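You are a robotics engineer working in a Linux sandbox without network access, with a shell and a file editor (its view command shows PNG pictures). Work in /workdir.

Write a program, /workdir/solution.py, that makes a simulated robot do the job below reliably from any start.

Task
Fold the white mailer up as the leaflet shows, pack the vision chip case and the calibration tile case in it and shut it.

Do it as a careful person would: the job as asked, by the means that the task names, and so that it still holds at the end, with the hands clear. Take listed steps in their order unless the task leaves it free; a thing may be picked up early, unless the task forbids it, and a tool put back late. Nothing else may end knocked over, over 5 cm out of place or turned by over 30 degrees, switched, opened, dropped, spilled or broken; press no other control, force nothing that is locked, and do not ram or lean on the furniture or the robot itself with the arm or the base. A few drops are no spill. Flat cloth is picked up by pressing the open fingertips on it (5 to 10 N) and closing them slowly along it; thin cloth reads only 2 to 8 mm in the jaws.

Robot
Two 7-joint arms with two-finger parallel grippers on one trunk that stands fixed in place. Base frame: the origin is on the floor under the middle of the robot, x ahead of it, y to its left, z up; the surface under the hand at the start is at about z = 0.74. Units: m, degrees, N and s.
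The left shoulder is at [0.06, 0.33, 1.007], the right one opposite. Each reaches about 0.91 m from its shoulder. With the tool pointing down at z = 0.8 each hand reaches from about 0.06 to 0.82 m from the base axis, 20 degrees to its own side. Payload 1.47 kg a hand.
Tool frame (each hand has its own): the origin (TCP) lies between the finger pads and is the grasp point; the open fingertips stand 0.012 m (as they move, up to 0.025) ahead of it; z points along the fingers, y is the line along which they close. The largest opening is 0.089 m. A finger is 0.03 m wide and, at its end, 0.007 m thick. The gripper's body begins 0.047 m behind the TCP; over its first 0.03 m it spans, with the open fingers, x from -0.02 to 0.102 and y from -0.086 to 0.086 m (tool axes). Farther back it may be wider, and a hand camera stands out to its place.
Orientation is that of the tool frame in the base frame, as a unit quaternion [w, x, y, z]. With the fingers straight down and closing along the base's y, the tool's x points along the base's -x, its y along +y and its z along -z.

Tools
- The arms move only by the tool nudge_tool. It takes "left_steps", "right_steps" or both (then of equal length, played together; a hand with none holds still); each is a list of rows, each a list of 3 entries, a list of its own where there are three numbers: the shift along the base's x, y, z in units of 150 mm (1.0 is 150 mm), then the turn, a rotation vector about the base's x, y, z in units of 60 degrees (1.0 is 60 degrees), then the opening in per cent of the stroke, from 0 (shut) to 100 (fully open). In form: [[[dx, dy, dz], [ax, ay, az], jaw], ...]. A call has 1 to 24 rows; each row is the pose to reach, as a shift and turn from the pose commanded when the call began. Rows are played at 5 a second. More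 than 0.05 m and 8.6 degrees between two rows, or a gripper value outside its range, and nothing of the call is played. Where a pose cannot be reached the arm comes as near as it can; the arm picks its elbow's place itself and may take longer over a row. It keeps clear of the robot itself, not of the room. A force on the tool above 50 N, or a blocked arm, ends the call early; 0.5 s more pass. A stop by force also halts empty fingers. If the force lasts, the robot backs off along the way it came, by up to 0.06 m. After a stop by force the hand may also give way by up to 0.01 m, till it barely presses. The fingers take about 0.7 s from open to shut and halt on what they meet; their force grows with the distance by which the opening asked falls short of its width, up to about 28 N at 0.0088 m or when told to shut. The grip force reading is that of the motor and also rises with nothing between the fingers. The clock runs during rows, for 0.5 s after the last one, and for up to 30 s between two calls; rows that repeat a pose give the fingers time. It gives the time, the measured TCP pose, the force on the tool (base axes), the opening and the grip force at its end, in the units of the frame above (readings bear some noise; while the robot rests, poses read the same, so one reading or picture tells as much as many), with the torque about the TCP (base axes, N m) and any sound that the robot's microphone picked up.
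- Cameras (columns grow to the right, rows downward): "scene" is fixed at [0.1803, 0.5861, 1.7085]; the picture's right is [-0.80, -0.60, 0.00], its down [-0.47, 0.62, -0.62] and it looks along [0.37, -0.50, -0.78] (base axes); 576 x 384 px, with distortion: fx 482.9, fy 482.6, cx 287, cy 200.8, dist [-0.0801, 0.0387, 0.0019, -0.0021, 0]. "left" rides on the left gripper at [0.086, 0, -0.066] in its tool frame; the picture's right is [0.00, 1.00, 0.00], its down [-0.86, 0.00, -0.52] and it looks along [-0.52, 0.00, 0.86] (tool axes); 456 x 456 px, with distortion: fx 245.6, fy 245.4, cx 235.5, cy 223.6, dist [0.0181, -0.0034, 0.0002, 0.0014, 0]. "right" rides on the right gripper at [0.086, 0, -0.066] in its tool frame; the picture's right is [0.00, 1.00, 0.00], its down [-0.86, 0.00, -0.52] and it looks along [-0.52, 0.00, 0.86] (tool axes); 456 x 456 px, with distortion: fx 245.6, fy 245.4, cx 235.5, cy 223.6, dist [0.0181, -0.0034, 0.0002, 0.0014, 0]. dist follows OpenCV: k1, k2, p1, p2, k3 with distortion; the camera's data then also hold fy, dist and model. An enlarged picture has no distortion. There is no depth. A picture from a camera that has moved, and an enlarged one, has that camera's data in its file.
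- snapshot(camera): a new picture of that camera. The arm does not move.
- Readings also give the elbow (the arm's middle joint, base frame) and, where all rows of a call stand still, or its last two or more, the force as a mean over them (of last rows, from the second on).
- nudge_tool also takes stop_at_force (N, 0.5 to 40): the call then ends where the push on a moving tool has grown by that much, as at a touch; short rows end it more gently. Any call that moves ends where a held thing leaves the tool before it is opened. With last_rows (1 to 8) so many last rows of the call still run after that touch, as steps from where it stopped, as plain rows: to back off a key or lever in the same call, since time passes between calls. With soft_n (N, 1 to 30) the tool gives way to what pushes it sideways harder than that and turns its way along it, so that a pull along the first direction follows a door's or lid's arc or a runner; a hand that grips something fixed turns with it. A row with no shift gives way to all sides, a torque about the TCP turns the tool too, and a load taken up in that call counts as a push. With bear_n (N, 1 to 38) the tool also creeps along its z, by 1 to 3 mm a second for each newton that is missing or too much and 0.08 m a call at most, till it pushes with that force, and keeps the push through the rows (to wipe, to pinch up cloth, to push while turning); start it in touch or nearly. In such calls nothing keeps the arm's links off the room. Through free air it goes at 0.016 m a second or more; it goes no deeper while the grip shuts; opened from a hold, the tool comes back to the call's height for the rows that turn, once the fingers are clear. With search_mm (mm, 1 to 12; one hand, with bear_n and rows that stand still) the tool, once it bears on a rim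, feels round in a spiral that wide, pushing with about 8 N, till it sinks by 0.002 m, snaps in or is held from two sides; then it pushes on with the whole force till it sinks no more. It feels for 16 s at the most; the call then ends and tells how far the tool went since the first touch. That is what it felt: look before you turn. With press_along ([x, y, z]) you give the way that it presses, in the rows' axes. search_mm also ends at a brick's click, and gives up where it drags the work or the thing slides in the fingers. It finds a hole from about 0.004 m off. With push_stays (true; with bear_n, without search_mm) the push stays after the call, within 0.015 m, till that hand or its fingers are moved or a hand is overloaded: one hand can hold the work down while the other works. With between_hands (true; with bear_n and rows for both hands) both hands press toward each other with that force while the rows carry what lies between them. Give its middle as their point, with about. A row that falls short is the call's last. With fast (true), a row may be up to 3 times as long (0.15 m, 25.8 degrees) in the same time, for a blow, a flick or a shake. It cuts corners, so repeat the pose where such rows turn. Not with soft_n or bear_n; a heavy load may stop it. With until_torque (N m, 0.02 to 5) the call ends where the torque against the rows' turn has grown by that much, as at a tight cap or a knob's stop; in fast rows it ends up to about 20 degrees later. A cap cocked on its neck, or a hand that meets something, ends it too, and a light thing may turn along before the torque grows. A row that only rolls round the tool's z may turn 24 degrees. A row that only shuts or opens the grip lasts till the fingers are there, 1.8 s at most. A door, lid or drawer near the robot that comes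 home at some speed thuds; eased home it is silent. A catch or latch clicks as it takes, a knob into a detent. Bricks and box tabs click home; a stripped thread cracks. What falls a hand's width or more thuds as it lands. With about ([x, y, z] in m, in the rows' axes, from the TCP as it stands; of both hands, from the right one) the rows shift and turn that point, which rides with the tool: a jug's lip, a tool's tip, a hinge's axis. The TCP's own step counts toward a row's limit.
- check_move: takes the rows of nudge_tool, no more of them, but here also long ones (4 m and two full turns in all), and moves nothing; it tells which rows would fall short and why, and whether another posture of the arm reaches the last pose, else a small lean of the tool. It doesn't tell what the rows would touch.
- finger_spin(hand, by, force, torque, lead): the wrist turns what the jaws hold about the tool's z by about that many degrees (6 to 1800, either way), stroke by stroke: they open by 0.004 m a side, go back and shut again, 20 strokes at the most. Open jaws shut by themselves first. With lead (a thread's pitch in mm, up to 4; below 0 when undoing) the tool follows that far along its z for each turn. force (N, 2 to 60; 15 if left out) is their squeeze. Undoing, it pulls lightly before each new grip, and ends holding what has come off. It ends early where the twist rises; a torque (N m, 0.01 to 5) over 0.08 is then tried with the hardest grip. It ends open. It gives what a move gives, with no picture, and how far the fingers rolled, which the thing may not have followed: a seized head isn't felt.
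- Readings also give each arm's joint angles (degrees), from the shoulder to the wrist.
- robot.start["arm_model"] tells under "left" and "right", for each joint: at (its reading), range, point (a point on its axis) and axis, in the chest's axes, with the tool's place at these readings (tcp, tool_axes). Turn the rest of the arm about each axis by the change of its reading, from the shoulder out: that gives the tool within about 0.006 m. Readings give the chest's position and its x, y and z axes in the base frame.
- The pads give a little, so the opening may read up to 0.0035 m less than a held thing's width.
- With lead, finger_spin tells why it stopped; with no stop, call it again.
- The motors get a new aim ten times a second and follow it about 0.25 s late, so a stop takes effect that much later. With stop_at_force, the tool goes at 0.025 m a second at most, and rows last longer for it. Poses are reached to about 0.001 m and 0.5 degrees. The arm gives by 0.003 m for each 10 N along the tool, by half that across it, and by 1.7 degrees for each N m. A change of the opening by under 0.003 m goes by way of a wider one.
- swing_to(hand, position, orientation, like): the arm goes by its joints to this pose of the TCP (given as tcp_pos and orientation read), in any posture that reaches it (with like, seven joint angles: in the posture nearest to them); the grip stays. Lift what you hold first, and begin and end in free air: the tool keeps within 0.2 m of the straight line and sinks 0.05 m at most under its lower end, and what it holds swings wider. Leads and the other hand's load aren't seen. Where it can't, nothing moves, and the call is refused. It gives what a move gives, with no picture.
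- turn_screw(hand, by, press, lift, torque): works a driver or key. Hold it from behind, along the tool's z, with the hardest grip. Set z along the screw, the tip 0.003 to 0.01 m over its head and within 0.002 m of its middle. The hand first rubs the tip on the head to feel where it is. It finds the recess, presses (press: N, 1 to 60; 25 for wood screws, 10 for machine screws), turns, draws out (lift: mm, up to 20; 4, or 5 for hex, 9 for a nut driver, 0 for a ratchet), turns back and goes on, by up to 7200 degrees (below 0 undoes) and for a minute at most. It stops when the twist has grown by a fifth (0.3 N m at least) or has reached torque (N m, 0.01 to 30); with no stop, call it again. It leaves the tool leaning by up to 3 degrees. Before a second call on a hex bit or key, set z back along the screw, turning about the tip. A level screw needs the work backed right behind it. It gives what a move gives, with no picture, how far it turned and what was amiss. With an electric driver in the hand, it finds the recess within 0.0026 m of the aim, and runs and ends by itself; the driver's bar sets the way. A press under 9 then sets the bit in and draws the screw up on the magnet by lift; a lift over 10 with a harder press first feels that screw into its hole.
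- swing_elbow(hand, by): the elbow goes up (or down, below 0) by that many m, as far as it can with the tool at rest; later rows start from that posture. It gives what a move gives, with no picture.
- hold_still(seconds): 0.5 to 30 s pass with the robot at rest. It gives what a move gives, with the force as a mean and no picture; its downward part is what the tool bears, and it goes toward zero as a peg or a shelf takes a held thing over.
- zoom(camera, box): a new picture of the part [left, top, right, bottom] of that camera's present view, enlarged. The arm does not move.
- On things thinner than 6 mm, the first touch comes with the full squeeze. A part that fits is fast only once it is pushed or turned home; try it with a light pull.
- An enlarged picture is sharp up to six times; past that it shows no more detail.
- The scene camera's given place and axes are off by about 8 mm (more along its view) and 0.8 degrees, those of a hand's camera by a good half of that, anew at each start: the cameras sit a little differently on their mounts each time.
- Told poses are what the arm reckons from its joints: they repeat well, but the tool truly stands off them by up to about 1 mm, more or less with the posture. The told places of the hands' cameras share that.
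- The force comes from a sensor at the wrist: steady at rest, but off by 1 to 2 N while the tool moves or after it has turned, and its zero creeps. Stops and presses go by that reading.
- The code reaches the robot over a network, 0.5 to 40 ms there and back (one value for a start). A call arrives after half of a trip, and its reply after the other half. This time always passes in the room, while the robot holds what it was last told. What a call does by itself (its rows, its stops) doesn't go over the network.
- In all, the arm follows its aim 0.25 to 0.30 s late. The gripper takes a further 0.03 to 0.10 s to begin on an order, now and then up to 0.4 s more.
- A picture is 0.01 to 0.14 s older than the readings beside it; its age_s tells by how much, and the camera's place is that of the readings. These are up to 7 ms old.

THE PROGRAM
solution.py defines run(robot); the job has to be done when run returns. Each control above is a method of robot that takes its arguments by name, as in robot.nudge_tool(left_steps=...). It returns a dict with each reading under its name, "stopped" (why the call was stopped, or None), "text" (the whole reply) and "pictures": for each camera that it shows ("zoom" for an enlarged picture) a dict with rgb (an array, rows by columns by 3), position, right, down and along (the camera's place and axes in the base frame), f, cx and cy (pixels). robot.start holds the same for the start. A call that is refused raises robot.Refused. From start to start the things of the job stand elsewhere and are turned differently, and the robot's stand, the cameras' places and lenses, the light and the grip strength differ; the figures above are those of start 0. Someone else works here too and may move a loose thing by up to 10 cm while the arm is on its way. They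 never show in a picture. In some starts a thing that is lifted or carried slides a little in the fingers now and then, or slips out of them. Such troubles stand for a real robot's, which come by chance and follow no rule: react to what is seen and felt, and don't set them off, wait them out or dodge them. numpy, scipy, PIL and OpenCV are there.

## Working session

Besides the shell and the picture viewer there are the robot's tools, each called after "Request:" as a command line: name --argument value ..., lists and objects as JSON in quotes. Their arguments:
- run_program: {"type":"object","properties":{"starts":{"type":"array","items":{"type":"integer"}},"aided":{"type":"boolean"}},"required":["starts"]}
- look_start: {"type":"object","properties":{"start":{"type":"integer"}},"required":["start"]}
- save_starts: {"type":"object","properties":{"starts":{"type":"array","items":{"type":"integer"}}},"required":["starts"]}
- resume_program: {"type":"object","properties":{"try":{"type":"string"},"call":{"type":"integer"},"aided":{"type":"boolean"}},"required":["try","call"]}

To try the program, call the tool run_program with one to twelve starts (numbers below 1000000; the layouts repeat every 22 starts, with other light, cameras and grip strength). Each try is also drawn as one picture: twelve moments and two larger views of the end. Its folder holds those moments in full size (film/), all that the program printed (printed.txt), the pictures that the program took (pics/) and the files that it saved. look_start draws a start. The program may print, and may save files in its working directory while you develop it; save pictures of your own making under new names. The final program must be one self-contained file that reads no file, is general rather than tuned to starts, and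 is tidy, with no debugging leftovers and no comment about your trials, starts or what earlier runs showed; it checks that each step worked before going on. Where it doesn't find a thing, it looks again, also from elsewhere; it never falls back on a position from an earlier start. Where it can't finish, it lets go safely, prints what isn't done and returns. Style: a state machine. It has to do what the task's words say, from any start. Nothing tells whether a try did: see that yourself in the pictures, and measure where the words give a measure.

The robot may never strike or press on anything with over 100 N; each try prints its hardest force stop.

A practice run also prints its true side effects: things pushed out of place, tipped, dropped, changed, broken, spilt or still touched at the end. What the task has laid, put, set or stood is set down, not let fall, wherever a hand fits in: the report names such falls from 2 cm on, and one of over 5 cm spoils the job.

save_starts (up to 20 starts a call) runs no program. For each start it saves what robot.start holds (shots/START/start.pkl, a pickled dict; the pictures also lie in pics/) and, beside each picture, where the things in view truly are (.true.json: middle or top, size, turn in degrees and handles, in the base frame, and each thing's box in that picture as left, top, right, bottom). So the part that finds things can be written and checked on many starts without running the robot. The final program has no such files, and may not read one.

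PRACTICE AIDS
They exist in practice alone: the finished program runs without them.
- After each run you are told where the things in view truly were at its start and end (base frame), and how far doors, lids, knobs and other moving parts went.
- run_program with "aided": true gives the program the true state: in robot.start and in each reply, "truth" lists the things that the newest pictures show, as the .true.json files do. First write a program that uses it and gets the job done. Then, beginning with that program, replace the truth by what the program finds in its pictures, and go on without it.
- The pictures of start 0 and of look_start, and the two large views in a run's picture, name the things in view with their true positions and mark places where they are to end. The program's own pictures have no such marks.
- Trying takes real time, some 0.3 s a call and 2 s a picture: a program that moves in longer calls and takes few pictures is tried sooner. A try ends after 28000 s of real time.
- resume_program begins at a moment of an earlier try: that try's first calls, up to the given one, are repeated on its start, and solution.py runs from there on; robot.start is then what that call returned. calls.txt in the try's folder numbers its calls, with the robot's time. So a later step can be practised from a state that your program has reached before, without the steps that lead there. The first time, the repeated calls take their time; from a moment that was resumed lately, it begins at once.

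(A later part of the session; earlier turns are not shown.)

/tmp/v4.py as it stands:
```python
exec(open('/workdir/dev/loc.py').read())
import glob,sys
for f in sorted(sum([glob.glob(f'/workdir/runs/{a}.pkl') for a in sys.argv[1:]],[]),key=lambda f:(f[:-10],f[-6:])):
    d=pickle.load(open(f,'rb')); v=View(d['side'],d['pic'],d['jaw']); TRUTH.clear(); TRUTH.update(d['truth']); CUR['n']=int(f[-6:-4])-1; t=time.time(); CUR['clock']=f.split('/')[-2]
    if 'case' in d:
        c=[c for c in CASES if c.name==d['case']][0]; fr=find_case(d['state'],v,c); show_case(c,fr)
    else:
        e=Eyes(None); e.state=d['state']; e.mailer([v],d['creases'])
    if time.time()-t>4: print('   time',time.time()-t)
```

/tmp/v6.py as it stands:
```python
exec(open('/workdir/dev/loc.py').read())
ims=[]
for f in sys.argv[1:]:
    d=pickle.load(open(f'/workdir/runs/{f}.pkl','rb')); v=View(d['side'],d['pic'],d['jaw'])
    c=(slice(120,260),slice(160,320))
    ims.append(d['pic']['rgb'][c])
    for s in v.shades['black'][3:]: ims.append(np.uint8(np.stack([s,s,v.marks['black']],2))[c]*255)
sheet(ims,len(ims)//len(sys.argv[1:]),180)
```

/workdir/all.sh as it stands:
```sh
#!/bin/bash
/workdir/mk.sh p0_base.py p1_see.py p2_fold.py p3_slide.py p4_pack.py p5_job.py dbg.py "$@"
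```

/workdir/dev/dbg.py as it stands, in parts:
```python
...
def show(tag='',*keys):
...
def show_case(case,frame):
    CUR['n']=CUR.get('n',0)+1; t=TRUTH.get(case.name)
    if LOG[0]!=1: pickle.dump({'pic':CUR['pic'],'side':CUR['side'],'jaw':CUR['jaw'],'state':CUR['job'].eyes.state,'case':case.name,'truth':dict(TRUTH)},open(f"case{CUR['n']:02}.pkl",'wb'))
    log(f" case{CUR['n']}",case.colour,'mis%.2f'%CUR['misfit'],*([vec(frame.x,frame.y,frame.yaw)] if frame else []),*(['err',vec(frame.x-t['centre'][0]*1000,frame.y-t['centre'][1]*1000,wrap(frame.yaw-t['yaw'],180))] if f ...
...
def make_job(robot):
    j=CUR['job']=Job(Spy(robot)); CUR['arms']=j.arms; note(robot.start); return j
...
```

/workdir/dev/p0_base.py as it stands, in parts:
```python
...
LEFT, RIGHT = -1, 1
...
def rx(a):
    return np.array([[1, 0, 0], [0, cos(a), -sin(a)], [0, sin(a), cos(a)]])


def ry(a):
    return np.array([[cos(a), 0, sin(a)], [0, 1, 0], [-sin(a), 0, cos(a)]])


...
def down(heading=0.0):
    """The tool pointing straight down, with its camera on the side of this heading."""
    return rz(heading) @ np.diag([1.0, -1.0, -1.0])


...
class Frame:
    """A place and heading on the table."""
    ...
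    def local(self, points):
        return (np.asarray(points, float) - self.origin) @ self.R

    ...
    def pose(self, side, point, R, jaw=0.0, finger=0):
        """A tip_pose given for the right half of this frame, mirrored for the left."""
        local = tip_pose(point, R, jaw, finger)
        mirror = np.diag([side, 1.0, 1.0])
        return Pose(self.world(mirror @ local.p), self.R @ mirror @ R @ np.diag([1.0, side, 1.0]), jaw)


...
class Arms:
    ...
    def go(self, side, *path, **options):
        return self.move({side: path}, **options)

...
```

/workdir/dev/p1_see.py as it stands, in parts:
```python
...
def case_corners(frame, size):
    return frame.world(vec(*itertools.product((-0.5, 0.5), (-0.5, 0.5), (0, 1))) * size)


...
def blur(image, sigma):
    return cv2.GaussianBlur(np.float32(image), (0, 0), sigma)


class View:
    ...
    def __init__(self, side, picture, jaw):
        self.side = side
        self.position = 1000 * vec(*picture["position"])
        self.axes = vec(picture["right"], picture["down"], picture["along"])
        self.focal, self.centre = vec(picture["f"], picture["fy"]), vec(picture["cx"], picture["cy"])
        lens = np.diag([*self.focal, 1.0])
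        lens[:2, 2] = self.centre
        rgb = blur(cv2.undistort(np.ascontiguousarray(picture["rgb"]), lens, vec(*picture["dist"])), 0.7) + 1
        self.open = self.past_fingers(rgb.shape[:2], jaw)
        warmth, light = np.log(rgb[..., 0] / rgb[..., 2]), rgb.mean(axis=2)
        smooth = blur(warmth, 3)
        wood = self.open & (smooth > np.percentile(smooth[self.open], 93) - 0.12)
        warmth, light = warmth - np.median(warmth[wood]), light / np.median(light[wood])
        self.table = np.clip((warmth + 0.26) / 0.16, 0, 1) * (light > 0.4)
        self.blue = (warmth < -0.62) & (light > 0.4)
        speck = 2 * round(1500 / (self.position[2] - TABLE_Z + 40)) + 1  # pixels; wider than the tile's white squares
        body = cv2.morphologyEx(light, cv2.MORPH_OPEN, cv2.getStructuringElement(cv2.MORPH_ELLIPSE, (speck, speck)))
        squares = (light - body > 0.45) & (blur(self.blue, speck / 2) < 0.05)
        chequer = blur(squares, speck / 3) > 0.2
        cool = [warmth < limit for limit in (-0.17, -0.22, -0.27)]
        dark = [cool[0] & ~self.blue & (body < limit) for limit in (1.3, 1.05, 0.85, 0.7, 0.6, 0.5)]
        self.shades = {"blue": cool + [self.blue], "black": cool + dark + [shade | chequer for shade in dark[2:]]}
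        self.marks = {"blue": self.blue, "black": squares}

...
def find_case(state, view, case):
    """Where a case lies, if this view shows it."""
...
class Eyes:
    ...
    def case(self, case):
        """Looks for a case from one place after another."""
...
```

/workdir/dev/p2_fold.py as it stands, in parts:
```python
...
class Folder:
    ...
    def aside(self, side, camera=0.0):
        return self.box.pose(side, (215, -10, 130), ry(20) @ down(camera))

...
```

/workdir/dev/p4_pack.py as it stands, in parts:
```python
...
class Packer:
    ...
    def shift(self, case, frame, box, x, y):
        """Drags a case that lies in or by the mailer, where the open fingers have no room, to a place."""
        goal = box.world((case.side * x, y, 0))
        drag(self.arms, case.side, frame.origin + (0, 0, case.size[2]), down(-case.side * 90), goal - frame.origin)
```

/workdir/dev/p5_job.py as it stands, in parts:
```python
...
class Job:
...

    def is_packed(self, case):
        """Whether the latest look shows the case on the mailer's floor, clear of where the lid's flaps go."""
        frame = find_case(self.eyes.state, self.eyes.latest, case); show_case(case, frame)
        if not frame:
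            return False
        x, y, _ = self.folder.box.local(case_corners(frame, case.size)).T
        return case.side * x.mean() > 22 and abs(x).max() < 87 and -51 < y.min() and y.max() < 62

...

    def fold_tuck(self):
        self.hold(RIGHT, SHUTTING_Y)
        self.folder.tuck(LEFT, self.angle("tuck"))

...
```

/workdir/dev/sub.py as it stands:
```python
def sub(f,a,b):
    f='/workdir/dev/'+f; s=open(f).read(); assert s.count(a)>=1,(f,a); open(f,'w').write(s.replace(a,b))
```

Request:
run_program --starts '[30,45,24,35,47,51]' --aided true

```text
start 30: the program ran to its end; ended at 693 s after 351 calls; force stops 0; side effects: none; picture: runs/049_start30/film.png
truly, at the start (base frame, m): white mailer middle [0.57, 0.041, 0.741], turned -92.0 degrees; vision chip case middle [0.654, 0.415, 0.749], turned 53.0 degrees; white mailer inside top [0.574, 0.041, 0.743], turned -92.0 degrees; calibration tile case middle [0.701, -0.238, 0.749], turned 135.0 degrees
truly, at the end (base frame, m): white mailer middle [0.555, 0.022, 0.741], turned -90.0 degrees; vision chip case middle [0.654, 0.415, 0.749], turned 53.0 degrees; white mailer inside top [0.559, 0.022, 0.743], turned -90.0 degrees; calibration tile case middle [0.622, -0.336, 0.749], turned 134.0 degrees; white mailer left lid wing middle [0.617, 0.137, 0.861], turned to 0.0 degrees (shut 90.0, open 0.0); white mailer left inner wall middle [0.554, 0.147, 0.801], turned to 61.6 degrees (shut 90.0, open 0.0); white mailer right lid wing middle [0.619, -0.092, 0.861], turned to 0.0 degrees (shut 90.0, open 0.0); white mailer tuck flap middle [0.621, 0.022, 0.944], turned to 0.2 degrees (shut 90.0, open 0.0); white mailer left outer wall middle [0.554, 0.149, 0.76],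 turned to 38.1 degrees (shut 90.0, open 0.0); white mailer left front ear middle [0.521, 0.123, 0.771], turned to 86.5 degrees (shut 90.0, open 0.0); white mailer right wall top middle [0.555, -0.079, 0.802], turned to 93.0 degrees (shut 90.0, open 0.0); white mailer left back ear middle [0.588, 0.125, 0.772], turned to 82.7 degrees (shut 90.0, open 0.0); white mailer lid middle [0.618, 0.022, 0.86], turned to 0.4 degrees (shut 90.0, open 0.0); white mailer right outer wall middle [0.555, -0.082, 0.772], turned to 89.5 degrees (shut 90.0, open 0.0); white mailer right inner wall middle [0.555, -0.075, 0.772], turned to 86.4 degrees (shut 90.0, open 0.0); white mailer right back ear middle [0.589, -0.078, 0.772], turned to 89.5 degrees (shut 90.0, open 0.0)
truly, parts that move: white mailer left inner wall turns from 90 (shut) to 0 (open) degrees: 0 at the start, 0 to 115.6 on the way, 61.6 at the end; white mailer left front ear turns from 90 (shut) to 0 (open) degrees: -0 at the start, -31.7 to 161.1 on the way, 86.5 at the end; white mailer left wall top turns from 90 (shut) to 0 (open) degrees: 0 at the start, 0 to 99.4 on the way, 49.9 at the end; white mailer left outer wall turns from 90 (shut) to 0 (open) degrees: -0 at the start, -0 to 90.4 on the way, 38.1 at the end; white mailer right inner wall turns from 90 (shut) to 0 (open) degrees: 0 at the start, 0 to 105.4 on the way, 86.4 at the end; white mailer right wall top turns from 90 (shut) to 0 (open) degrees: 0 at the start, 0 to 99.6 on the way, 93 at the end; white mailer right front ear turns from 90 (shut) to 0 (open) degrees: -0 at the start, -31.7 to 160.4 on the way, 89.5 at the end; white mailer right outer wall turns from 90 (shut) to 0 (open) degrees: -0 at the start, -0 to 90.4 on the way, 89.5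 at the end
Trying to roll the left inner wall in: it is not done yet
Trying to roll the left inner wall in: it is not done yet
Trying to roll the left inner wall in: the pressing hand got no hold
Trying to roll the left inner wall in: it is not done yet
Trying to roll the left inner wall in: the pressing hand got no hold
Trying to roll the left inner wall in: it is not done yet
Not done: roll the left inner wall in; pack the vision chip case; pack the calibration tile case; fold the tuck flap; fold the left lid wing; fold the right lid wing; shut the lid.

start 45: the program ran to its end; ended at 777 s after 362 calls; force stops 0; side effects: none; picture: runs/049_start45/film.png
truly, at the start (base frame, m): white mailer middle [0.48, 0.093, 0.741], turned -74.0 degrees; vision chip case middle [0.533, 0.376, 0.749], turned -141.0 degrees; white mailer inside top [0.484, 0.094, 0.743], turned -74.0 degrees; calibration tile case middle [0.644, -0.192, 0.749], turned 48.0 degrees; white mailer left inner wall middle [0.427, 0.286, 0.741], turned to 0.0 degrees (shut 90.0, open 0.0); white mailer left wall top middle [0.435, 0.254, 0.741], turned to 0.0 degrees (shut 90.0, open 0.0); white mailer left front ear middle [0.362, 0.19, 0.741], turned to -0.0 degrees (shut 90.0, open 0.0); white mailer left outer wall middle [0.445, 0.222, 0.741], turned to -0.0 degrees (shut 90.0, open 0.0); white mailer left back ear middle [0.532, 0.238, 0.741], turned to 0.0 degrees (shut 90.0, open 0.0); white mailer front wall middle [0.394, 0.069, 0.741], turned to 0.0 degrees (shut 90.0, open 0.0); white mailer left lid wing middle [0.622, 0.251, 0.741], turned to 0.0 degrees (shut 90.0, open 0.0); white mailer back wall middle [0.567, 0.117, 0.741], turned to -0.0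 degrees (shut 90.0, open 0.0)
truly, at the end (base frame, m): white mailer left wall top middle [0.493, 0.251, 0.802], turned to 92.3 degrees (shut 90.0, open 0.0); white mailer left lid wing middle [0.494, 0.243, 0.778], turned to 89.3 degrees (shut 90.0, open 0.0); white mailer left outer wall middle [0.493, 0.254, 0.772], turned to 89.6 degrees (shut 90.0, open 0.0); white mailer left inner wall middle [0.493, 0.247, 0.772], turned to 87.0 degrees (shut 90.0, open 0.0); white mailer lid middle [0.493, 0.151, 0.8], turned to 91.7 degrees (shut 90.0, open 0.0); white mailer back wall middle [0.55, 0.15, 0.772], turned to 90.7 degrees (shut 90.0, open 0.0); white mailer front wall middle [0.432, 0.151, 0.772], turned to 89.7 degrees (shut 90.0, open 0.0); white mailer tuck flap middle [0.436, 0.151, 0.771], turned to 87.9 degrees (shut 90.0, open 0.0); white mailer right wall top middle [0.491, 0.05, 0.802], turned to 92.1 degrees (shut 90.0, open 0.0); white mailer right lid wing middle [0.491, 0.058, 0.778], turned to 89.0 degrees (shut 90.0, open 0.0); white mailer right inner wall middle [0.491, 0.054, 0.772], turned to 87.2 degrees (shut 90.0, open 0.0); white mailer right outer wall middle [0.49, 0.047, 0.772], turned to 89.6 degrees (shut 90.0, open 0.0)
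truly, parts that move: white mailer left inner wall turns from 90 (shut) to 0 (open) degrees: 0 at the start, 0 to 109.9 on the way, 87 at the end; white mailer left wall top turns from 90 (shut) to 0 (open) degrees: 0 at the start, 0 to 99.4 on the way, 92.3 at the end; white mailer left front ear turns from 90 (shut) to 0 (open) degrees: -0 at the start, -27.8 to 159 on the way, 89.5 at the end; white mailer left outer wall turns from 90 (shut) to 0 (open) degrees: -0 at the start, -0 to 90.4 on the way, 89.6 at the end; white mailer left back ear turns from 90 (shut) to 0 (open) degrees: 0 at the start, 0 to 145.3 on the way, 89.5 at the end; white mailer front wall turns from 90 (shut) to 0 (open) degrees: 0 at the start, -9.1 to 146.4 on the way, 89.7 at the end; white mailer left lid wing turns from 90 (shut) to 0 (open) degrees: 0 at the start, 0 to 153.5 on the way, 89.3 at the end; white mailer back wall turns from 90 (shut) to 0 (open) degrees: -0 at the start, -5.1 to 132.4 on the way, 90.7 at the end
The mailer is folded, packed and shut.

start 24: the program ran to its end; ended at 707 s after 344 calls; force stops 1, the hardest at 60 N; side effects: none; picture: runs/049_start24/film.png
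truly, at the start (base frame, m): white mailer middle [0.432, 0.032, 0.741], turned -91.0 degrees; vision chip case middle [0.533, 0.439, 0.749], turned -28.0 degrees; white mailer inside top [0.436, 0.032, 0.743], turned -91.0 degrees; calibration tile case middle [0.56, -0.304, 0.749], turned -4.0 degrees; white mailer left outer wall middle [0.435, 0.166, 0.741], turned to -0.0 degrees (shut 90.0, open 0.0); white mailer left wall top middle [0.435, 0.2, 0.741], turned to 0.0 degrees (shut 90.0, open 0.0); white mailer left inner wall middle [0.436, 0.233, 0.741], turned to 0.0 degrees (shut 90.0, open 0.0); white mailer left front ear middle [0.346, 0.16, 0.741], turned to -0.0 degrees (shut 90.0, open 0.0); white mailer right inner wall middle [0.428, -0.169, 0.741], turned to 0.0 degrees (shut 90.0, open 0.0); white mailer right wall top middle [0.429, -0.136, 0.741], turned to 0.0 degrees (shut 90.0, open 0.0); white mailer left back ear middle [0.523, 0.157, 0.741], turned to 0.0 degrees (shut 90.0, open 0.0); white mailer right outer wall middle [0.43, -0.102, 0.741], turned to -0.0 degrees (shut 90.0, open 0.0); white mailer right back ear middle [0.518, -0.096, 0.741], turned to 0.0 degrees (shut 90.0, open 0.0); white mailer right front ear middle [0.342, -0.092, 0.741], turned to -0.0 degrees (shut 90.0, open 0.0); white mailer front wall middle [0.343, 0.034, 0.741], turned to 0.0 degrees (shut 90.0, open 0.0); white mailer back wall middle [0.522, 0.031, 0.741], turned to -0.0 degrees (shut 90.0, open 0.0)
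truly, at the end (base frame, m): white mailer middle [0.52, -0.156, 0.742], turned -99.0 degrees; vision chip case middle [0.539, -0.127, 0.752], turned 172.0 degrees; white mailer inside top [0.524, -0.157, 0.743], turned -99.0 degrees; calibration tile case middle [0.53, -0.225, 0.752], turned 171.0 degrees; white mailer right lid wing middle [0.524, -0.272, 0.845], turned to -12.5 degrees (shut 90.0, open 0.0); white mailer tuck flap middle [0.482, -0.15, 0.901], turned to -9.5 degrees (shut 90.0, open 0.0); white mailer right wall top middle [0.504, -0.255, 0.802], turned to 95.0 degrees (shut 90.0, open 0.0); white mailer lid middle [0.54, -0.159, 0.841], turned to 51.5 degrees (shut 90.0, open 0.0); white mailer right outer wall middle [0.503, -0.258, 0.772], turned to 89.6 degrees (shut 90.0, open 0.0); white mailer right inner wall middle [0.504, -0.252, 0.772], turned to 85.2 degrees (shut 90.0, open 0.0); white mailer back wall middle [0.58, -0.166, 0.772], turned to 86.3 degrees (shut 90.0, open 0.0); white mailer front wall middle [0.462, -0.147, 0.772], turned to 89.6 degrees (shut 90.0, open 0.0); white mailer left lid wing middle [0.561, -0.047, 0.845], turned to -12.5 degrees (shut 90.0, open 0.0); white mailer left wall top middle [0.536, -0.057, 0.802], turned to 95.0 degrees (shut 90.0, open 0.0); white mailer left inner wall middle [0.536, -0.061, 0.772], turned to 85.3 degrees (shut 90.0, open 0.0); white mailer left outer wall middle [0.537, -0.054, 0.772], turned to 89.6 degrees (shut 90.0, open 0.0)
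truly, parts that move: white mailer left outer wall turns from 90 (shut) to 0 (open) degrees: -0 at the start, -0 to 90.4 on the way, 89.6 at the end; white mailer left wall top turns from 90 (shut) to 0 (open) degrees: 0 at the start, -0.1 to 98.8 on the way, 95 at the end; white mailer left inner wall turns from 90 (shut) to 0 (open) degrees: 0 at the start, -0.1 to 110.3 on the way, 85.3 at the end; white mailer left front ear turns from 90 (shut) to 0 (open) degrees: -0 at the start, -23.3 to 162.3 on the way, 89.5 at the end; white mailer right inner wall turns from 90 (shut) to 0 (open) degrees: 0 at the start, 0 to 110.8 on the way, 85.2 at the end; white mailer right wall top turns from 90 (shut) to 0 (open) degrees: 0 at the start, 0 to 99 on the way, 95 at the end; white mailer left back ear turns from 90 (shut) to 0 (open) degrees: 0 at the start, -0.1 to 143.3 on the way, 89.5 at the end; white mailer right outer wall turns from 90 (shut) to 0 (open) degrees: -0 at the start, -0 to 90.4 on the way, 89.6 at the end
Trying to pack the calibration tile case: it is not done yet
Trying to pack the calibration tile case: the calibration tile case is not to be seen
Trying to pack the calibration tile case: it is not done yet
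Trying to pack the calibration tile case: a move was stopped in row 7 (right hand): the force on the tool passed its limit at 60 N (the readings are from after the stop); the commanded pose is now the measured one
Trying to pack the calibration tile case: the mailer is not to be seen
Trying to pack the calibration tile case: the mailer is not to be seen
Not done: pack the calibration tile case; fold the tuck flap; fold the left lid wing; fold the right lid wing; shut the lid.

start 35: the program ran to its end; ended at 810 s after 361 calls; force stops 0; side effects: none; picture: runs/049_start35/film.png
truly, at the start (base frame, m): white mailer middle [0.614, -0.094, 0.741], turned 119.0 degrees; vision chip case middle [0.743, 0.283, 0.749], turned -111.0 degrees; white mailer inside top [0.61, -0.096, 0.743], turned 119.0 degrees; calibration tile case middle [0.454, -0.493, 0.749], turned -24.0 degrees; white mailer left lid wing middle [0.513, -0.281, 0.741], turned to 0.0 degrees (shut 90.0, open 0.0); white mailer lid middle [0.458, -0.18, 0.741], turned to -0.0 degrees (shut 90.0, open 0.0); white mailer tuck flap middle [0.384, -0.221, 0.741], turned to -0.0 degrees (shut 90.0, open 0.0); white mailer left back ear middle [0.597, -0.248, 0.741], turned to 0.0 degrees (shut 90.0, open 0.0); white mailer back wall middle [0.535, -0.138, 0.741], turned to -0.0 degrees (shut 90.0, open 0.0); white mailer left outer wall middle [0.678, -0.212, 0.741], turned to -0.0 degrees (shut 90.0, open 0.0); white mailer right lid wing middle [0.402, -0.08, 0.741], turned to 0.0 degrees (shut 90.0, open 0.0); white mailer left wall top middle [0.695, -0.241, 0.741], turned to 0.0 degrees (shut 90.0, open 0.0); white mailer left inner wall middle [0.711, -0.271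, 0.741], turned to 0.0 degrees (shut 90.0, open 0.0); white mailer right back ear middle [0.476, -0.027, 0.741], turned to 0.0 degrees (shut 90.0, open 0.0); scrap tray middle [0.68, 0.815, 0.751], turned -90.0 degrees; white mailer left front ear middle [0.752, -0.162, 0.741], turned to -0.0 degrees (shut 90.0, open 0.0)
truly, at the end (base frame, m): white mailer left wall top middle [0.492, 0.25, 0.802], turned to 92.3 degrees (shut 90.0, open 0.0); white mailer left lid wing middle [0.492, 0.242, 0.778], turned to 90.8 degrees (shut 90.0, open 0.0); white mailer left outer wall middle [0.492, 0.253, 0.772], turned to 89.6 degrees (shut 90.0, open 0.0); white mailer left inner wall middle [0.492, 0.246, 0.772], turned to 87.0 degrees (shut 90.0, open 0.0); white mailer lid middle [0.492, 0.15, 0.8], turned to 91.1 degrees (shut 90.0, open 0.0); white mailer back wall middle [0.55, 0.15, 0.772], turned to 91.2 degrees (shut 90.0, open 0.0); white mailer front wall middle [0.432, 0.15, 0.772], turned to 89.1 degrees (shut 90.0, open 0.0); white mailer tuck flap middle [0.436, 0.15, 0.771], turned to 88.5 degrees (shut 90.0, open 0.0); white mailer right wall top middle [0.492, 0.05, 0.802], turned to 93.0 degrees (shut 90.0, open 0.0); white mailer right lid wing middle [0.492, 0.058, 0.778], turned to 89.5 degrees (shut 90.0, open 0.0); white mailer right inner wall middle [0.492, 0.053, 0.772], turned to 86.3 degrees (shut 90.0, open 0.0); white mailer right outer wall middle [0.492, 0.046, 0.772], turned to 89.6 degrees (shut 90.0, open 0.0)
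truly, parts that move: white mailer left lid wing turns from 90 (shut) to 0 (open) degrees: 0 at the start, -0.5 to 155.1 on the way, 90.8 at the end; white mailer lid turns from 90 (shut) to 0 (open) degrees: -0 at the start, -3.4 to 91.1 on the way, 91.1 at the end; white mailer tuck flap turns from 90 (shut) to 0 (open) degrees: -0 at the start, -0.1 to 121.1 on the way, 88.5 at the end; white mailer left back ear turns from 90 (shut) to 0 (open) degrees: 0 at the start, 0 to 145.6 on the way, 89.5 at the end; white mailer back wall turns from 90 (shut) to 0 (open) degrees: -0 at the start, -4.8 to 133.2 on the way, 91.2 at the end; white mailer left outer wall turns from 90 (shut) to 0 (open) degrees: -0 at the start, -0 to 90.4 on the way, 89.6 at the end; white mailer right lid wing turns from 90 (shut) to 0 (open) degrees: 0 at the start, 0 to 152 on the way, 89.5 at the end; white mailer left wall top turns from 90 (shut) to 0 (open) degrees: 0 at the start, 0 to 99.4 on the way, 92.3 at the end
The mailer is folded, packed and shut.

start 47: the program ran to its end; ended at 763 s after 349 calls; force stops 0; side effects: none; picture: runs/049_start47/film.png
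truly, at the start (base frame, m): white mailer middle [0.518, 0.012, 0.741], turned -127.0 degrees; vision chip case middle [0.559, 0.455, 0.749], turned -43.0 degrees; white mailer inside top [0.521, 0.01, 0.743], turned -127.0 degrees; calibration tile case middle [0.685, -0.303, 0.749], turned -137.0 degrees; white mailer left front ear middle [0.524, 0.166, 0.741], turned to -0.0 degrees (shut 90.0, open 0.0); white mailer front wall middle [0.447, 0.066, 0.741], turned to 0.0 degrees (shut 90.0, open 0.0); white mailer left outer wall middle [0.599, 0.119, 0.741], turned to -0.0 degrees (shut 90.0, open 0.0); white mailer left wall top middle [0.62, 0.145, 0.741], turned to 0.0 degrees (shut 90.0, open 0.0); white mailer left inner wall middle [0.64, 0.172, 0.741], turned to 0.0 degrees (shut 90.0, open 0.0); white mailer right front ear middle [0.371, -0.035, 0.741], turned to -0.0 degrees (shut 90.0, open 0.0)
truly, at the end (base frame, m): white mailer left wall top middle [0.494, 0.25, 0.802], turned to 91.0 degrees (shut 90.0, open 0.0); white mailer left lid wing middle [0.495, 0.242, 0.778], turned to 89.7 degrees (shut 90.0, open 0.0); white mailer left outer wall middle [0.494, 0.253, 0.772], turned to 89.6 degrees (shut 90.0, open 0.0); white mailer left inner wall middle [0.494, 0.246, 0.772], turned to 88.3 degrees (shut 90.0, open 0.0); white mailer lid middle [0.495, 0.149, 0.8], turned to 91.1 degrees (shut 90.0, open 0.0); white mailer back wall middle [0.553, 0.15, 0.772], turned to 91.2 degrees (shut 90.0, open 0.0); white mailer front wall middle [0.436, 0.149, 0.772], turned to 89.2 degrees (shut 90.0, open 0.0); white mailer tuck flap middle [0.439, 0.149, 0.771], turned to 88.5 degrees (shut 90.0, open 0.0); white mailer right wall top middle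 [0.496, 0.049, 0.802], turned to 92.9 degrees (shut 90.0, open 0.0); white mailer right lid wing middle [0.496, 0.057, 0.778], turned to 89.0 degrees (shut 90.0, open 0.0); white mailer right inner wall middle [0.496, 0.053, 0.772], turned to 86.4 degrees (shut 90.0, open 0.0); white mailer right outer wall middle [0.496, 0.046, 0.772], turned to 89.6 degrees (shut 90.0, open 0.0)
truly, parts that move: white mailer left front ear turns from 90 (shut) to 0 (open) degrees: -0 at the start, -36.2 to 160.1 on the way, 89.5 at the end; white mailer front wall turns from 90 (shut) to 0 (open) degrees: 0 at the start, -9.3 to 148.9 on the way, 89.2 at the end; white mailer left outer wall turns from 90 (shut) to 0 (open) degrees: -0 at the start, -0 to 90.4 on the way, 89.6 at the end; white mailer left wall top turns from 90 (shut) to 0 (open) degrees: 0 at the start, 0 to 99.2 on the way, 91 at the end; white mailer left inner wall turns from 90 (shut) to 0 (open) degrees: 0 at the start, 0 to 108.4 on the way, 88.3 at the end; white mailer right front ear turns from 90 (shut) to 0 (open) degrees: -0 at the start, -36.2 to 159.9 on the way, 89.5 at the end; white mailer right lid wing turns from 90 (shut) to 0 (open) degrees: 0 at the start, 0 to 150.7 on the way, 89 at the end; white mailer right back ear turns from 90 (shut) to 0 (open) degrees: 0 at the start, 0 to 143.5 on the way, 89.5 at the end
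The mailer is folded, packed and shut.

start 51: the program ran to its end; ended at 803 s after 374 calls; force stops 0; side effects: none; picture: runs/049_start51/film.png
truly, at the start (base frame, m): white mailer middle [0.6, -0.083, 0.741], turned -47.0 degrees; vision chip case middle [0.606, 0.328, 0.749], turned 108.0 degrees; white mailer inside top [0.602, -0.08, 0.743], turned -47.0 degrees; calibration tile case middle [0.661, -0.372, 0.749], turned 113.0 degrees; white mailer left inner wall middle [0.462, 0.064, 0.741], turned to 0.0 degrees (shut 90.0, open 0.0); white mailer left wall top middle [0.485, 0.04, 0.741], turned to 0.0 degrees (shut 90.0, open 0.0); white mailer left outer wall middle [0.508, 0.015, 0.741], turned to -0.0 degrees (shut 90.0, open 0.0); white mailer left back ear middle [0.578, 0.07, 0.741], turned to 0.0 degrees (shut 90.0, open 0.0); white mailer left front ear middle [0.449, -0.051, 0.741], turned to -0.0 degrees (shut 90.0, open 0.0); white mailer left lid wing middle [0.651, 0.123, 0.741], turned to 0.0 degrees (shut 90.0, open 0.0); white mailer front wall middle [0.534, -0.144, 0.741], turned to 0.0 degrees (shut 90.0, open 0.0); white mailer right front ear middle [0.621, -0.235, 0.741], turned to -0.0 degrees (shut 90.0, open 0.0); white mailer back wall middle [0.665, -0.022, 0.741], turned to -0.0 degrees (shut 90.0, open 0.0); white mailer lid middle [0.729, 0.038, 0.741], turned to -0.0 degrees (shut 90.0, open 0.0); white mailer right outer wall middle [0.691, -0.181, 0.741], turned to -0.0 degrees (shut 90.0, open 0.0); white mailer right wall top middle [0.714, -0.205, 0.741], turned to 0.0 degrees (shut 90.0, open 0.0)
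truly, at the end (base frame, m): white mailer left wall top middle [0.492, 0.251, 0.802], turned to 92.3 degrees (shut 90.0, open 0.0); white mailer left lid wing middle [0.492, 0.242, 0.778], turned to 90.5 degrees (shut 90.0, open 0.0); white mailer left outer wall middle [0.492, 0.254, 0.772], turned to 89.6 degrees (shut 90.0, open 0.0); white mailer left inner wall middle [0.492, 0.247, 0.772], turned to 87.0 degrees (shut 90.0, open 0.0); white mailer lid middle [0.492, 0.151, 0.8], turned to 91.6 degrees (shut 90.0, open 0.0); white mailer back wall middle [0.55, 0.15, 0.772], turned to 90.7 degrees (shut 90.0, open 0.0); white mailer front wall middle [0.432, 0.151, 0.772], turned to 89.7 degrees (shut 90.0, open 0.0); white mailer tuck flap middle [0.435, 0.151, 0.771], turned to 87.9 degrees (shut 90.0, open 0.0); white mailer right wall top middle [0.491, 0.05, 0.802], turned to 92.2 degrees (shut 90.0, open 0.0); white mailer right lid wing middle [0.492, 0.058, 0.778], turned to 89.0 degrees (shut 90.0, open 0.0); white mailer right inner wall middle [0.491, 0.054, 0.772], turned to 87.1 degrees (shut 90.0, open 0.0); white mailer right outer wall middle [0.491, 0.047, 0.772], turned to 89.6 degrees (shut 90.0, open 0.0)
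truly, parts that move: white mailer left inner wall turns from 90 (shut) to 0 (open) degrees: 0 at the start, 0 to 109.5 on the way, 87 at the end; white mailer left wall top turns from 90 (shut) to 0 (open) degrees: 0 at the start, 0 to 99.1 on the way, 92.3 at the end; white mailer left outer wall turns from 90 (shut) to 0 (open) degrees: -0 at the start, -0 to 90.4 on the way, 89.6 at the end; white mailer left back ear turns from 90 (shut) to 0 (open) degrees: 0 at the start, 0 to 144.9 on the way, 89.5 at the end; white mailer left front ear turns from 90 (shut) to 0 (open) degrees: -0 at the start, -43.3 to 163 on the way, 89.5 at the end; white mailer left lid wing turns from 90 (shut) to 0 (open) degrees: 0 at the start, -0.5 to 155.2 on the way, 90.5 at the end; white mailer front wall turns from 90 (shut) to 0 (open) degrees: 0 at the start, -9.8 to 150.7 on the way, 89.7 at the end; white mailer right front ear turns from 90 (shut) to 0 (open) degrees: -0 at the start, -43.3 to 159.2 on the way, 89.5 at the end
Trying to pack the calibration tile case: a move was stopped in row 17 (right hand): the held thing left the tool; the commanded pose is now the measured one
Trying to pack the calibration tile case: it is not done yet
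The mailer is folded, packed and shut.
```

```bash
cd /workdir; grep -n "" runs/049_start30/log.txt | sed -n '/roll the left inner/,$p' | grep -v ": j " | head -62 | cut -c1-150
```

```text
129:== roll the left inner wall in -3.0 -5.0
130:pinch 443.6 l[-213 -8 130] F[0.1 0.4 0.4] r[40 -59 32]w3 F[-0.2 0.1 0.5] @554,23,-89 lbe=85? lo=46?
131:hold 444.5 l[-212 -11 130] F[0 0.3 0.3] r[40 -58 31]w3 F[1.1 0.1 6.9] @555,23,-90 
133:90 451.0 l[-120 -9 104] F[-0.5 0.2 0.3] r[41 -58 31]w3 F[0.7 -0.6 8.1] @555,23,-90 lbe=89 li=3 lo=86 lt=4
134:flat 455.0 l[-79 -9 52]w59 F[0.5 -0.2 1.6] r[40 -58 31]w3 F[1.2 -0.2 7.8] @555,22,-90 li=11 lo=90 lt=88
135:112 456.2 l[-78 -9 46]w58 F[1.7 0.3 1.3] r[40 -58 31]w3 F[0.7 0.1 7.8] @555,23,-90 lt=98
136:122 457.0 l[-80 -9 40]w55 F[1.1 0.1 2.1] r[40 -58 31]w3 F[0.2 0.3 7.7] @555,23,-90 li=20
137:131 457.7 l[-83 -9 35]w51 F[1.3 0.2 2.2] r[40 -59 31]w3 F[0.2 0.6 6.9] @555,23,-90 li=29
138:141 459.0 l[-87 -8 31]w50 F[0.9 0.3 2.1] r[40 -59 31]w3 F[0.2 0.4 7] @555,23,-90 li=37
139:151 459.7 l[-90 -9 28]w41 F[0.1 0.2 3.9] r[40 -59 31]w3 F[0.2 0.2 7.9] @555,23,-90 li=47
140:161 460.7 l[-94 -7 26]w32 F[-0.1 1.4 3.7] r[40 -59 31]w3 F[0.3 -0.4 7.9] @555,23,-90 li=57
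141:170 461.9 l[-96 -9 25]w28 F[1.7 0.2 3.3] r[40 -59 31]w3 F[-0.4 0.1 7.5] @555,23,-90 li=71 lt=90
142:180 463.2 l[-99 -8 26]w20 F[0.7 1.6 4.8] r[40 -59 31]w3 F[-0.1 0.4 7] @556,23,-90 lbe=91 li=101 lt=71
143:squeeze 464.3 l[-102 -9 26]w14 F[-3.1 -0.5 5.9] r[40 -59 30]w3 F[0.2 0.7 6.5] @556,23,-90 li=109
144:upright 466.0 l[-100 -9 25]w9 F[-2.2 0.7 4.8] r[39 -59 30]w3 F[0.2 0.1 6.7] @556,22,-90 lfe=90 li=111 lt=69
145:open 468.5 l[-96 -9 76] F[0.3 0.6 0.2] r[40 -59 31]w3 F[0.6 0.1 7.2] @555,23,-90 li=109
146: press [0 0 -3] [-2 0.7 6.1]
147: press [-0.6 0.2 -6] [-2.5 0.5 10.1]
148: press [-1.3 0.4 -9] [-3.1 1.2 14.7]
149: press [-2.2 0.7 -11.7] [-4.5 1.9 18.1]
150: press [-3.6 1.3 -13.5] [-2.9 1.1 19.9]
151:home 472.9 l[-94 -8 65] F[-0.8 -2.3 20] r[40 -59 30]w3 F[0 0.8 6.3] @555,23,-90 
152:rest 477.7 l[-211 -11 130] F[0.1 0.3 0.7] r[40 -59 30]w3 F[0.3 -0.9 7.8] @555,23,-90 
153: look14 483.9 [555.4 21.2 -89.7] err [0.4 -1.8 0.3] mis0.001 back=89/88 lo=89/90
154:TROUBLE it is not done yet
155:== roll the left inner wall in -4.0 -5.0
156:pinch 493.8 l[-212 -11 130] F[0.1 0.1 0.5] r[40 -59 32]w3 F[0.4 0.4 0.3] @556,24,-90 
157:hold 494.7 l[-212 -10 130] F[-0.1 0.2 0.4] r[40 -59 32]w3 F[1.8 -2.3 9.8] @555,23,-90 
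159:90 501.4 l[-119 -8 104] F[0 0.9 0.3] r[41 -58 32]w3 F[0.7 -1.7 9.4] @555,24,-90 
160:flat 505.4 l[-78 -8 53]w59 F[-0.1 0.7 -0.1] r[40 -58 32]w3 F[0.4 -1.5 9.7] @555,24,-90 
161:112 506.7 l[-78 -9 46]w58 F[0.1 0.4 0.2] r[41 -58 32]w3 F[0.5 -0.9 8.9] @555,24,-90 
162:122 508.0 l[-79 -9 40]w55 F[0.3 0.4 0.4] r[40 -58 32]w3 F[0.4 -0.6 8.9] @555,24,-90 
163:131 508.7 l[-82 -8 35]w51 F[0.3 0.4 0.3] r[41 -58 32]w3 F[0.5 -0.7 8.8] @555,24,-90 
164:141 510.0 l[-85 -8 30]w47 F[-0.9 1.5 0.5] r[41 -58 32]w3 F[0.9 -1.2 8.9] @555,24,-90 li=76 lo=88 lt=63
165:151 510.9 l[-90 -8 26]w40 F[-1.1 0.9 2.3] r[41 -58 32]w3 F[0.3 -0.5 9.1] @555,24,-90 li=79 lo=90 lt=71
166:161 512.2 l[-93 -10 24]w34 F[-0.8 -0.3 0.6] r[40 -59 31]w3 F[0.8 -0.6 8.8] @556,23,-90 li=84 lt=73
167:170 512.9 l[-98 -9 24]w25 F[-1.7 1.6 2.6] r[40 -58 31]w3 F[1.3 -0.6 9] @556,22,-90 li=90 lt=76
168:180 514.2 l[-102 -9 25]w17 F[-2.5 1.2 5.6] r[40 -58 31]w3 F[2 -0.2 8] @556,22,-90 li=108 lt=69
169:squeeze 515.1 l[-102 -10 25]w14 F[-3.6 0.5 4.1] r[40 -59 32]w3 F[1.8 -0.5 9] @557,22,-90 li=111
170:upright 516.8 l[-99 -9 25]w9 F[-4.2 0.6 5.1] r[40 -59 32]w3 F[2.1 0.8 7.3] @557,22,-90 li=116 lt=64
171:open 519.7 l[-95 -9 76] F[0 0.7 0] r[40 -59 31]w3 F[1.1 0.4 6.5] @556,23,-90 lbe=86 li=64 lo=52 lt=53
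172: press [0 0 -3] [-1.5 0.4 4.4]
173: press [-0.4 0.1 -6] [-3.1 1.6 8.9]
174: press [-1.4 0.6 -9] [-2.3 0.9 12.4]
175: press [-2 0.9 -12] [-4.7 2.2 17.7]
176: press [-3.4 1.5 -13.9] [-2.1 0.7 17.7]
177: press [-4 1.7 -15.7] [-3.3 1.3 21]
178:home 524.9 l[-94 -9 65] F[-1.1 -2.6 21.2] r[40 -59 31]w3 F[0 0.5 6.7] @556,23,-90 lbe=90 li=70 lt=50
179:rest 529.6 l[-211 -10 131] F[0.1 0.5 0.7] r[40 -58 31]w3 F[1.1 -1.1 8.4] @555,23,-90 li=67
180: look15 536.3 [552.7 19.9 -89.8] err [-0.3 -2.1 0.2] mis0.002 back=89/88 lo=50/52
181:TROUBLE it is not done yet
182:== roll the left inner wall in -6.0 -5.0
183:pinch 546.5 l[-213 -9 130] F[-0.1 0.1 0.3] r[40 -58 32]w3 F[0.2 -0 -0.1] @552,22,-90 lbe=85?
184:hold 547.4 l[-212 -10 130] F[-0.1 0.1 0.5] r[40 -59 32]w3 F[1.7 -2.2 9] @555,23,-90 
186:90 554.1 l[-120 -9 105] F[0.1 0.4 0.1] r[39 -58 32]w3 F[-0.5 -2 9.7] @555,23,-90 
187:flat 558.0 l[-84 -8 57]w62 F[-5.4 1 7.1] r[40 -58 32]w3 F[1.6 -0.3 7.4] @556,21,-91 lbe=109 lfe=110 li=60 lo=57 lt=59
188:112 558.8 l[-83 -9 49]w62 F[-3 1.5 4.8] r[40 -58 32]w3 F[1.9 -1.8 9.1] @556,21,-91 
189:122 560.0 l[-84 -8 42]w58 F[-2.2 0.9 4.3] r[38 -59 32]w3 F[0.9 -1.2 9.2] @556,21,-90 lbe=98 lfe=95 li=62 lt=57
190:131 561.3 l[-86 -8 38]w54 F[-1.8 1.6 4.8] r[38 -59 32]w3 F[2.1 -0.9 7.7] @556,21,-90 
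191:141 562.7 l[-89 -7 34]w50 F[-2.4 1.8 5.6] r[38 -59 31]w3 F[1.6 -0.1 6.6] @556,21,-90 lbe=101 lfe=99
192:151 563.9 l[-94 -7 30]w47 F[-3.1 1.6 5.8] r[39 -59 31]w3 F[0.6 -0.8 8.1] @556,21,-90 
193:161 565.3 l[-95 -8 27]w38 F[-0.1 1.3 5.1] r[39 -59 31]w3 F[0.6 -1 7.6] @556,21,-90 lbe=98 lfe=97 li=64 lt=55
```

```bash
cd /workdir; grep -n "" runs/049_start24/log.txt | sed -n '/pack the calib/,$p' | grep -v ": j " | head -40 | cut -c1-170; python3 /tmp/v6.py $(ls runs/049_start24/case* | tail -4 | sed 's/runs.//;s/.pkl//')
```

```text
157:== pack the calibration tile case 9.0 -5.0
158: case19 black mis0.06 [517 -335.2 176.8] err [-0 -0.2 0.8]
159: ! 529.1 [right hand out of reach, approached as far as the arm can: row 1]
160: case20 black mis0.05 [515.4 -337.5 175.6] err [-1.6 -2.5 -0.4]
161:grip 536.7 l[-215 -11 130] F[1.8 -0.1 -3.6] r[357 25 6]w52 F[0.3 -0.1 -0.8] @490,19,-90 
162:over 542.2 l[-216 -11 130] F[1.8 -0.2 -3.5] r[34 1 78]w52 F[0.6 0.8 1.2] @490,19,-90 
163:down 547.1 l[-215 -11 130] F[1.8 -0.2 -3.6] r[34 1 5]w52 F[0.1 -0.7 0.8] @490,19,-90 
164:off 549.0 l[-215 -11 130] F[1.8 -0.1 -3.5] r[34 1 102]w59 F[0.3 -0.9 0] @490,19,-90 
165: look21 557.8 [489.4 19.1 -90.1] err [-0.6 0.1 -0.1] mis0.001 back=88/88
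166: case22 black mis0.23
167:TROUBLE it is not done yet
168:== pack the calibration tile case 9.0 19.0
169:TROUBLE the calibration tile case is not to be seen
170: look23 590.8 [489.4 19.2 -90] err [-0.6 0.2 -0] mis0.002 back=88/88
171: case24 black mis0.42
172:TROUBLE it is not done yet
173:== pack the calibration tile case 0.0 -2.0
174: case25 black mis0.17 [488 -16.2 162.9] err [-3 -0.2 -16.1]
175: ! 602.8 [right hand out of reach, approached as far as the arm can: row 1]
176:on 608.3 l[-241 10 286] F[1 -0.5 -3] r[35 -2 20] F[0 0.5 0.1] @490,19,-90 
177:drawn 615.8 l[-441 9 286] F[1.3 -0.9 -3] r[80 -3 20] F[-1.5 0.2 3.8] @491,-181,-90 
178: ! 630.2 [right hand out of reach, approached as far as the arm can: row 1]
179: ! 632.6 [stopped in row 7 (right hand): the force on the tool passed its limit at 60 N (the readings are from after the stop); the commanded pose is now the me]
180:TROUBLE a move was stopped in row 7 (right hand): the force on the tool passed its limit at 60 N (the readings are from after the stop); the commanded pose is now the
181: look26 645.6 [524.7 -161.1 81.9] err [4.7 -5.1 -179.1] mis0.076 back=90/86
183: look27 656.1 [525.7 -159.6 81.1] err [5.7 -3.6 -179.9] mis0.195 back=101/86
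184: look28 666.1 [524.4 -158 80.9] err [4.4 -2 179.9] mis0.187 back=101/86
185:TROUBLE the mailer is not to be seen
186: look29 677.3 [524.6 -157.5 80.9] err [4.6 -1.5 179.9] mis0.182 back=101/86
188: look30 687.8 [525.5 -159 81.1] err [5.5 -3 -179.9] mis0.194 back=101/86
189: look31 698.7 [524.4 -157.4 80.9] err [4.4 -1.4 179.9] mis0.186 back=101/86
190:TROUBLE the mailer is not to be seen
191:all 707.4 l[-477 -96 320] F[1.4 -0.7 -2.7] r[175 7 320] F[-0.1 0.3 0] @520,-156,-99 back=86 front=90 lbe=90? lfe=90? li=85? lo=90? lt=95 lw=-12 lid=52 rbe=90 rfe=90 r
```

View /workdir/view/a.png

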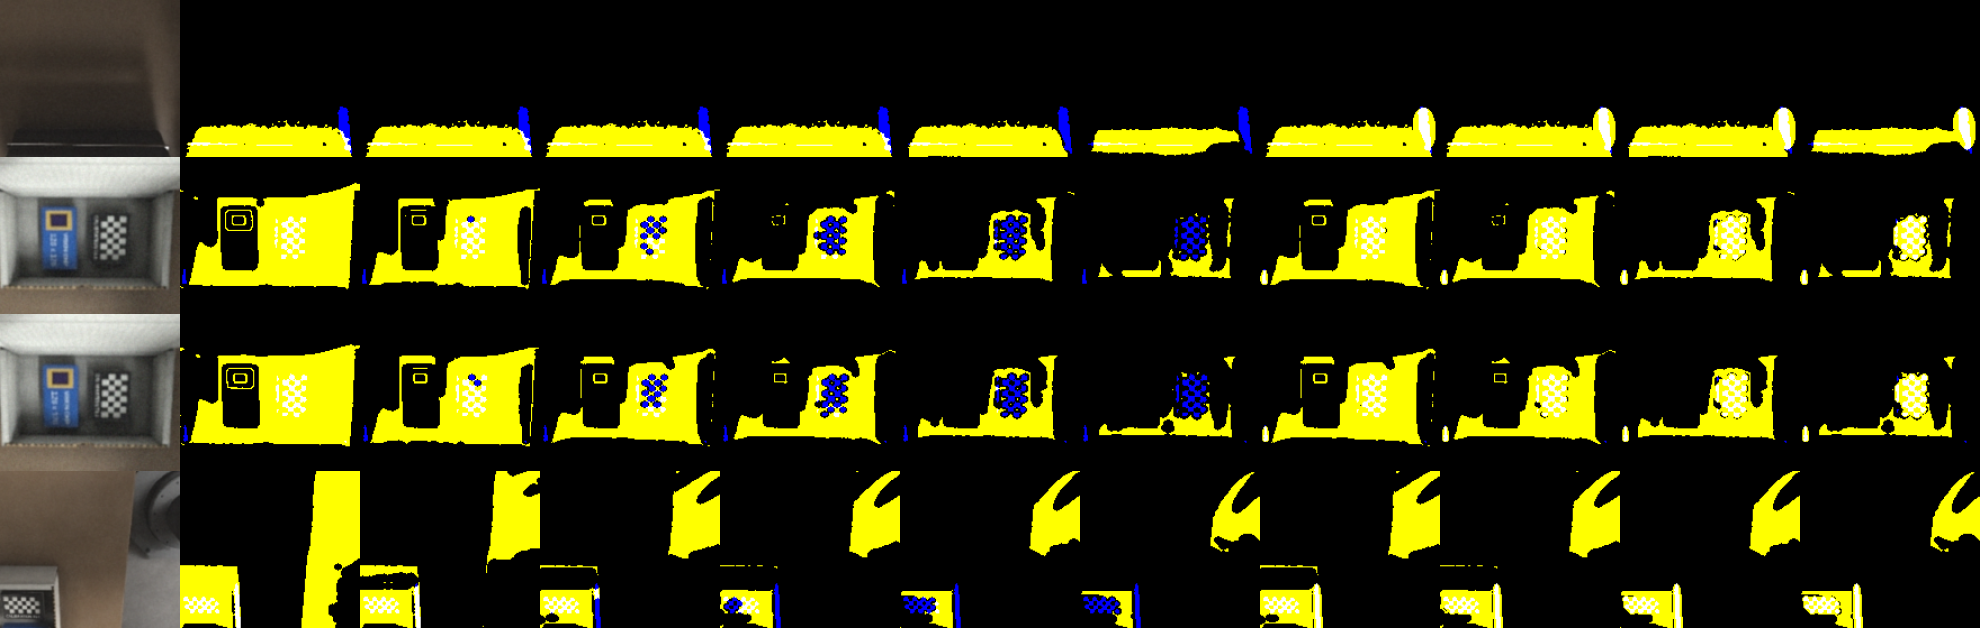

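```bash
cd /workdir; grep -E " (466.0|516.8|536\.[0-9]|53[789]\.[0-9]) s" runs/049_start30/calls.txt; python3 - <<'E'
exec(open('/workdir/dev/sub.py').read())
sub('p1_see.py','''        chequer = blur(squares, speck / 3) > 0.2
''','''        chequer = blur(squares, speck / 3) > 0.2
        with_rim = blur(chequer, speck / 2) > 0.25
''')
sub('p1_see.py','''        self.shades = {"blue": cool + [self.blue], "black": cool + dark + [shade | chequer for shade in dark[2:]]}
''','''        chequered = [shade | chequer for shade in dark[2:]] + [dark[1] & with_rim | chequer]
        self.shades = {"blue": cool + [self.blue], "black": cool + dark + chequered}
''')
s=open('/workdir/dev/p5_job.py').read()
a=s.index('    def is_packed(self, case):'); b=s.index('    def fold_tuck(self):')
s=s[:a]+'''    def find(self, case):
        return find_case(self.eyes.state, self.eyes.latest, case) or self.eyes.case(case)

    def pack(self, case):
        box, packer, frame = self.folder.box, self.packer, self.find(case); show_case(case, frame)
        x, y, _ = box.local(frame.origin)
        if abs(x) < 100 and abs(y) < 60:
            packer.shift(case, frame, box, 35, 3)
        else:
            if abs(x) < 230:
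                packer.shift(case, frame, box, 280, y)
            packer.pack(case, self.eyes.case(case), box)
        self.arms.go(case.side, self.folder.aside(case.side))

    def is_packed(self, case):
        """Whether the case lies on the mailer's floor, clear of where the lid's flaps go."""
        frame = self.find(case); show_case(case, frame)
        x, y, _ = self.folder.box.local(case_corners(frame, case.size)).T
        return case.side * x.mean() > 22 and abs(x).max() < 87 and -51 < y.min() and y.max() < 62

'''+s[b:]
open('/workdir/dev/p5_job.py','w').write(s)
E
python3 /tmp/v4.py '039*/case*' '040*/case*' '046*/case*' > /tmp/after2.txt 2>&1; diff /tmp/after.txt /tmp/after2.txt | grep "^>" | head -30; echo; python3 /tmp/v4.py '049*/case*' | grep black
cat > dev/e16.py <<'E'

def run(robot):
    LOG[0]=2
    j=make_job(robot); A=j.arms; box=Frame(555,20,-90); side=LEFT
    def hand(x, z, jaw=0.0, tilt=0.0):
        return box.pose(side, (x, -8, z), ry(tilt) @ rx(4) @ down(270), jaw, 1)
    A.aim[side]=hand(100,24)
    for z in (22,20,18,16,14,12,10):
        A.go(side,hand(100,z)._replace(jaw=6)); show(z)
E
./all.sh e16.py
```

```text
223 466.0 s nudge_tool
253 516.8 s nudge_tool
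264 536.3 s nudge_tool
265 536.3 s snapshot

 case3 black mis0.09 [559.9 -303.2 177.3] err [-0.1 0.8 1.3]
 case4 black mis0.02 [558.5 -305.8 176.8] err [-1.5 -1.8 0.8]
 case19 black mis0.06 [517 -335.2 176.8] err [-0 -0.2 0.8]
 case20 black mis0.05 [515.4 -337.5 175.6] err [-1.6 -2.5 -0.4]
 case22 black mis0.23
 case24 black mis0.27
 case25 black mis0.17 [488 -16.2 162.9] err [-3 -0.2 -16.1]
 case3 black mis0.05 [701 -236.9 136] err [0 1.1 1]
 case4 black mis0.05 [700.6 -236.6 134.2] err [-0.4 1.4 -0.8]
 case4 black mis0.01 [456.2 -493.3 155.2] err [2.2 -0.3 -0.8]
 case20 black mis0.02 [456.4 -493.6 155.2] err [2.4 -0.6 -0.8]
 case21 black mis0.08 [450.9 -492.7 154.6] err [-3.1 0.3 -1.4]
 case23 black mis0.02 [494.5 -19 1] err [-1.5 -5 1]
 case4 black mis0.05 [645.2 -189.6 50.3] err [1.2 2.4 2.3]
 case5 black mis0.08 [643.2 -191.3 47.3] err [-0.8 0.7 -0.7]
 case20 black mis0.04 [568.5 -332.3 47.4] err [0.5 1.7 0.4]
 case21 black mis0.08 [567 -334 47.2] err [-1 0 0.2]
 case23 black mis0.03 [493.9 -18 179.9] err [0.9 -3 -0.1]
 case3 black mis0.05 [687.5 -302.1 44.2] err [2.5 0.9 1.2]
 case4 black mis0.04 [684 -302.7 43.5] err [-1 0.3 0.5]
 case19 black mis0.02 [570.5 -334.3 43.8] err [2.5 0.7 0.8]
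 case20 black mis0.04 [566.2 -334.1 44] err [-1.8 0.9 1]
 case22 black mis0.02 [493.4 -18.4 1.4] err [-0.6 -2.4 1.4]
 case4 black mis0.02 [661.9 -368.9 111.4] err [0.9 3.1 -1.6]
 case19 black mis0.01 [662 -369.2 113] err [1 2.8 0]
 case20 black mis0.03 [664.4 -371.8 113] err [3.4 0.2 0]
 case22 black mis0.06 [489.1 -198.8 157.7] err [0.1 0.2 -1.3]
 case23 black mis0.03 [489.4 -195.1 157.5] err [0.4 3.9 -1.5]
 case24 black mis0.03 [492.6 -260.6 159] err [3.6 2.4 -0]
 case26 black mis0.02 [492.9 -19.1 0.8] err [-0.1 -4.1 0.8]
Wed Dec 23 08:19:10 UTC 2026
```

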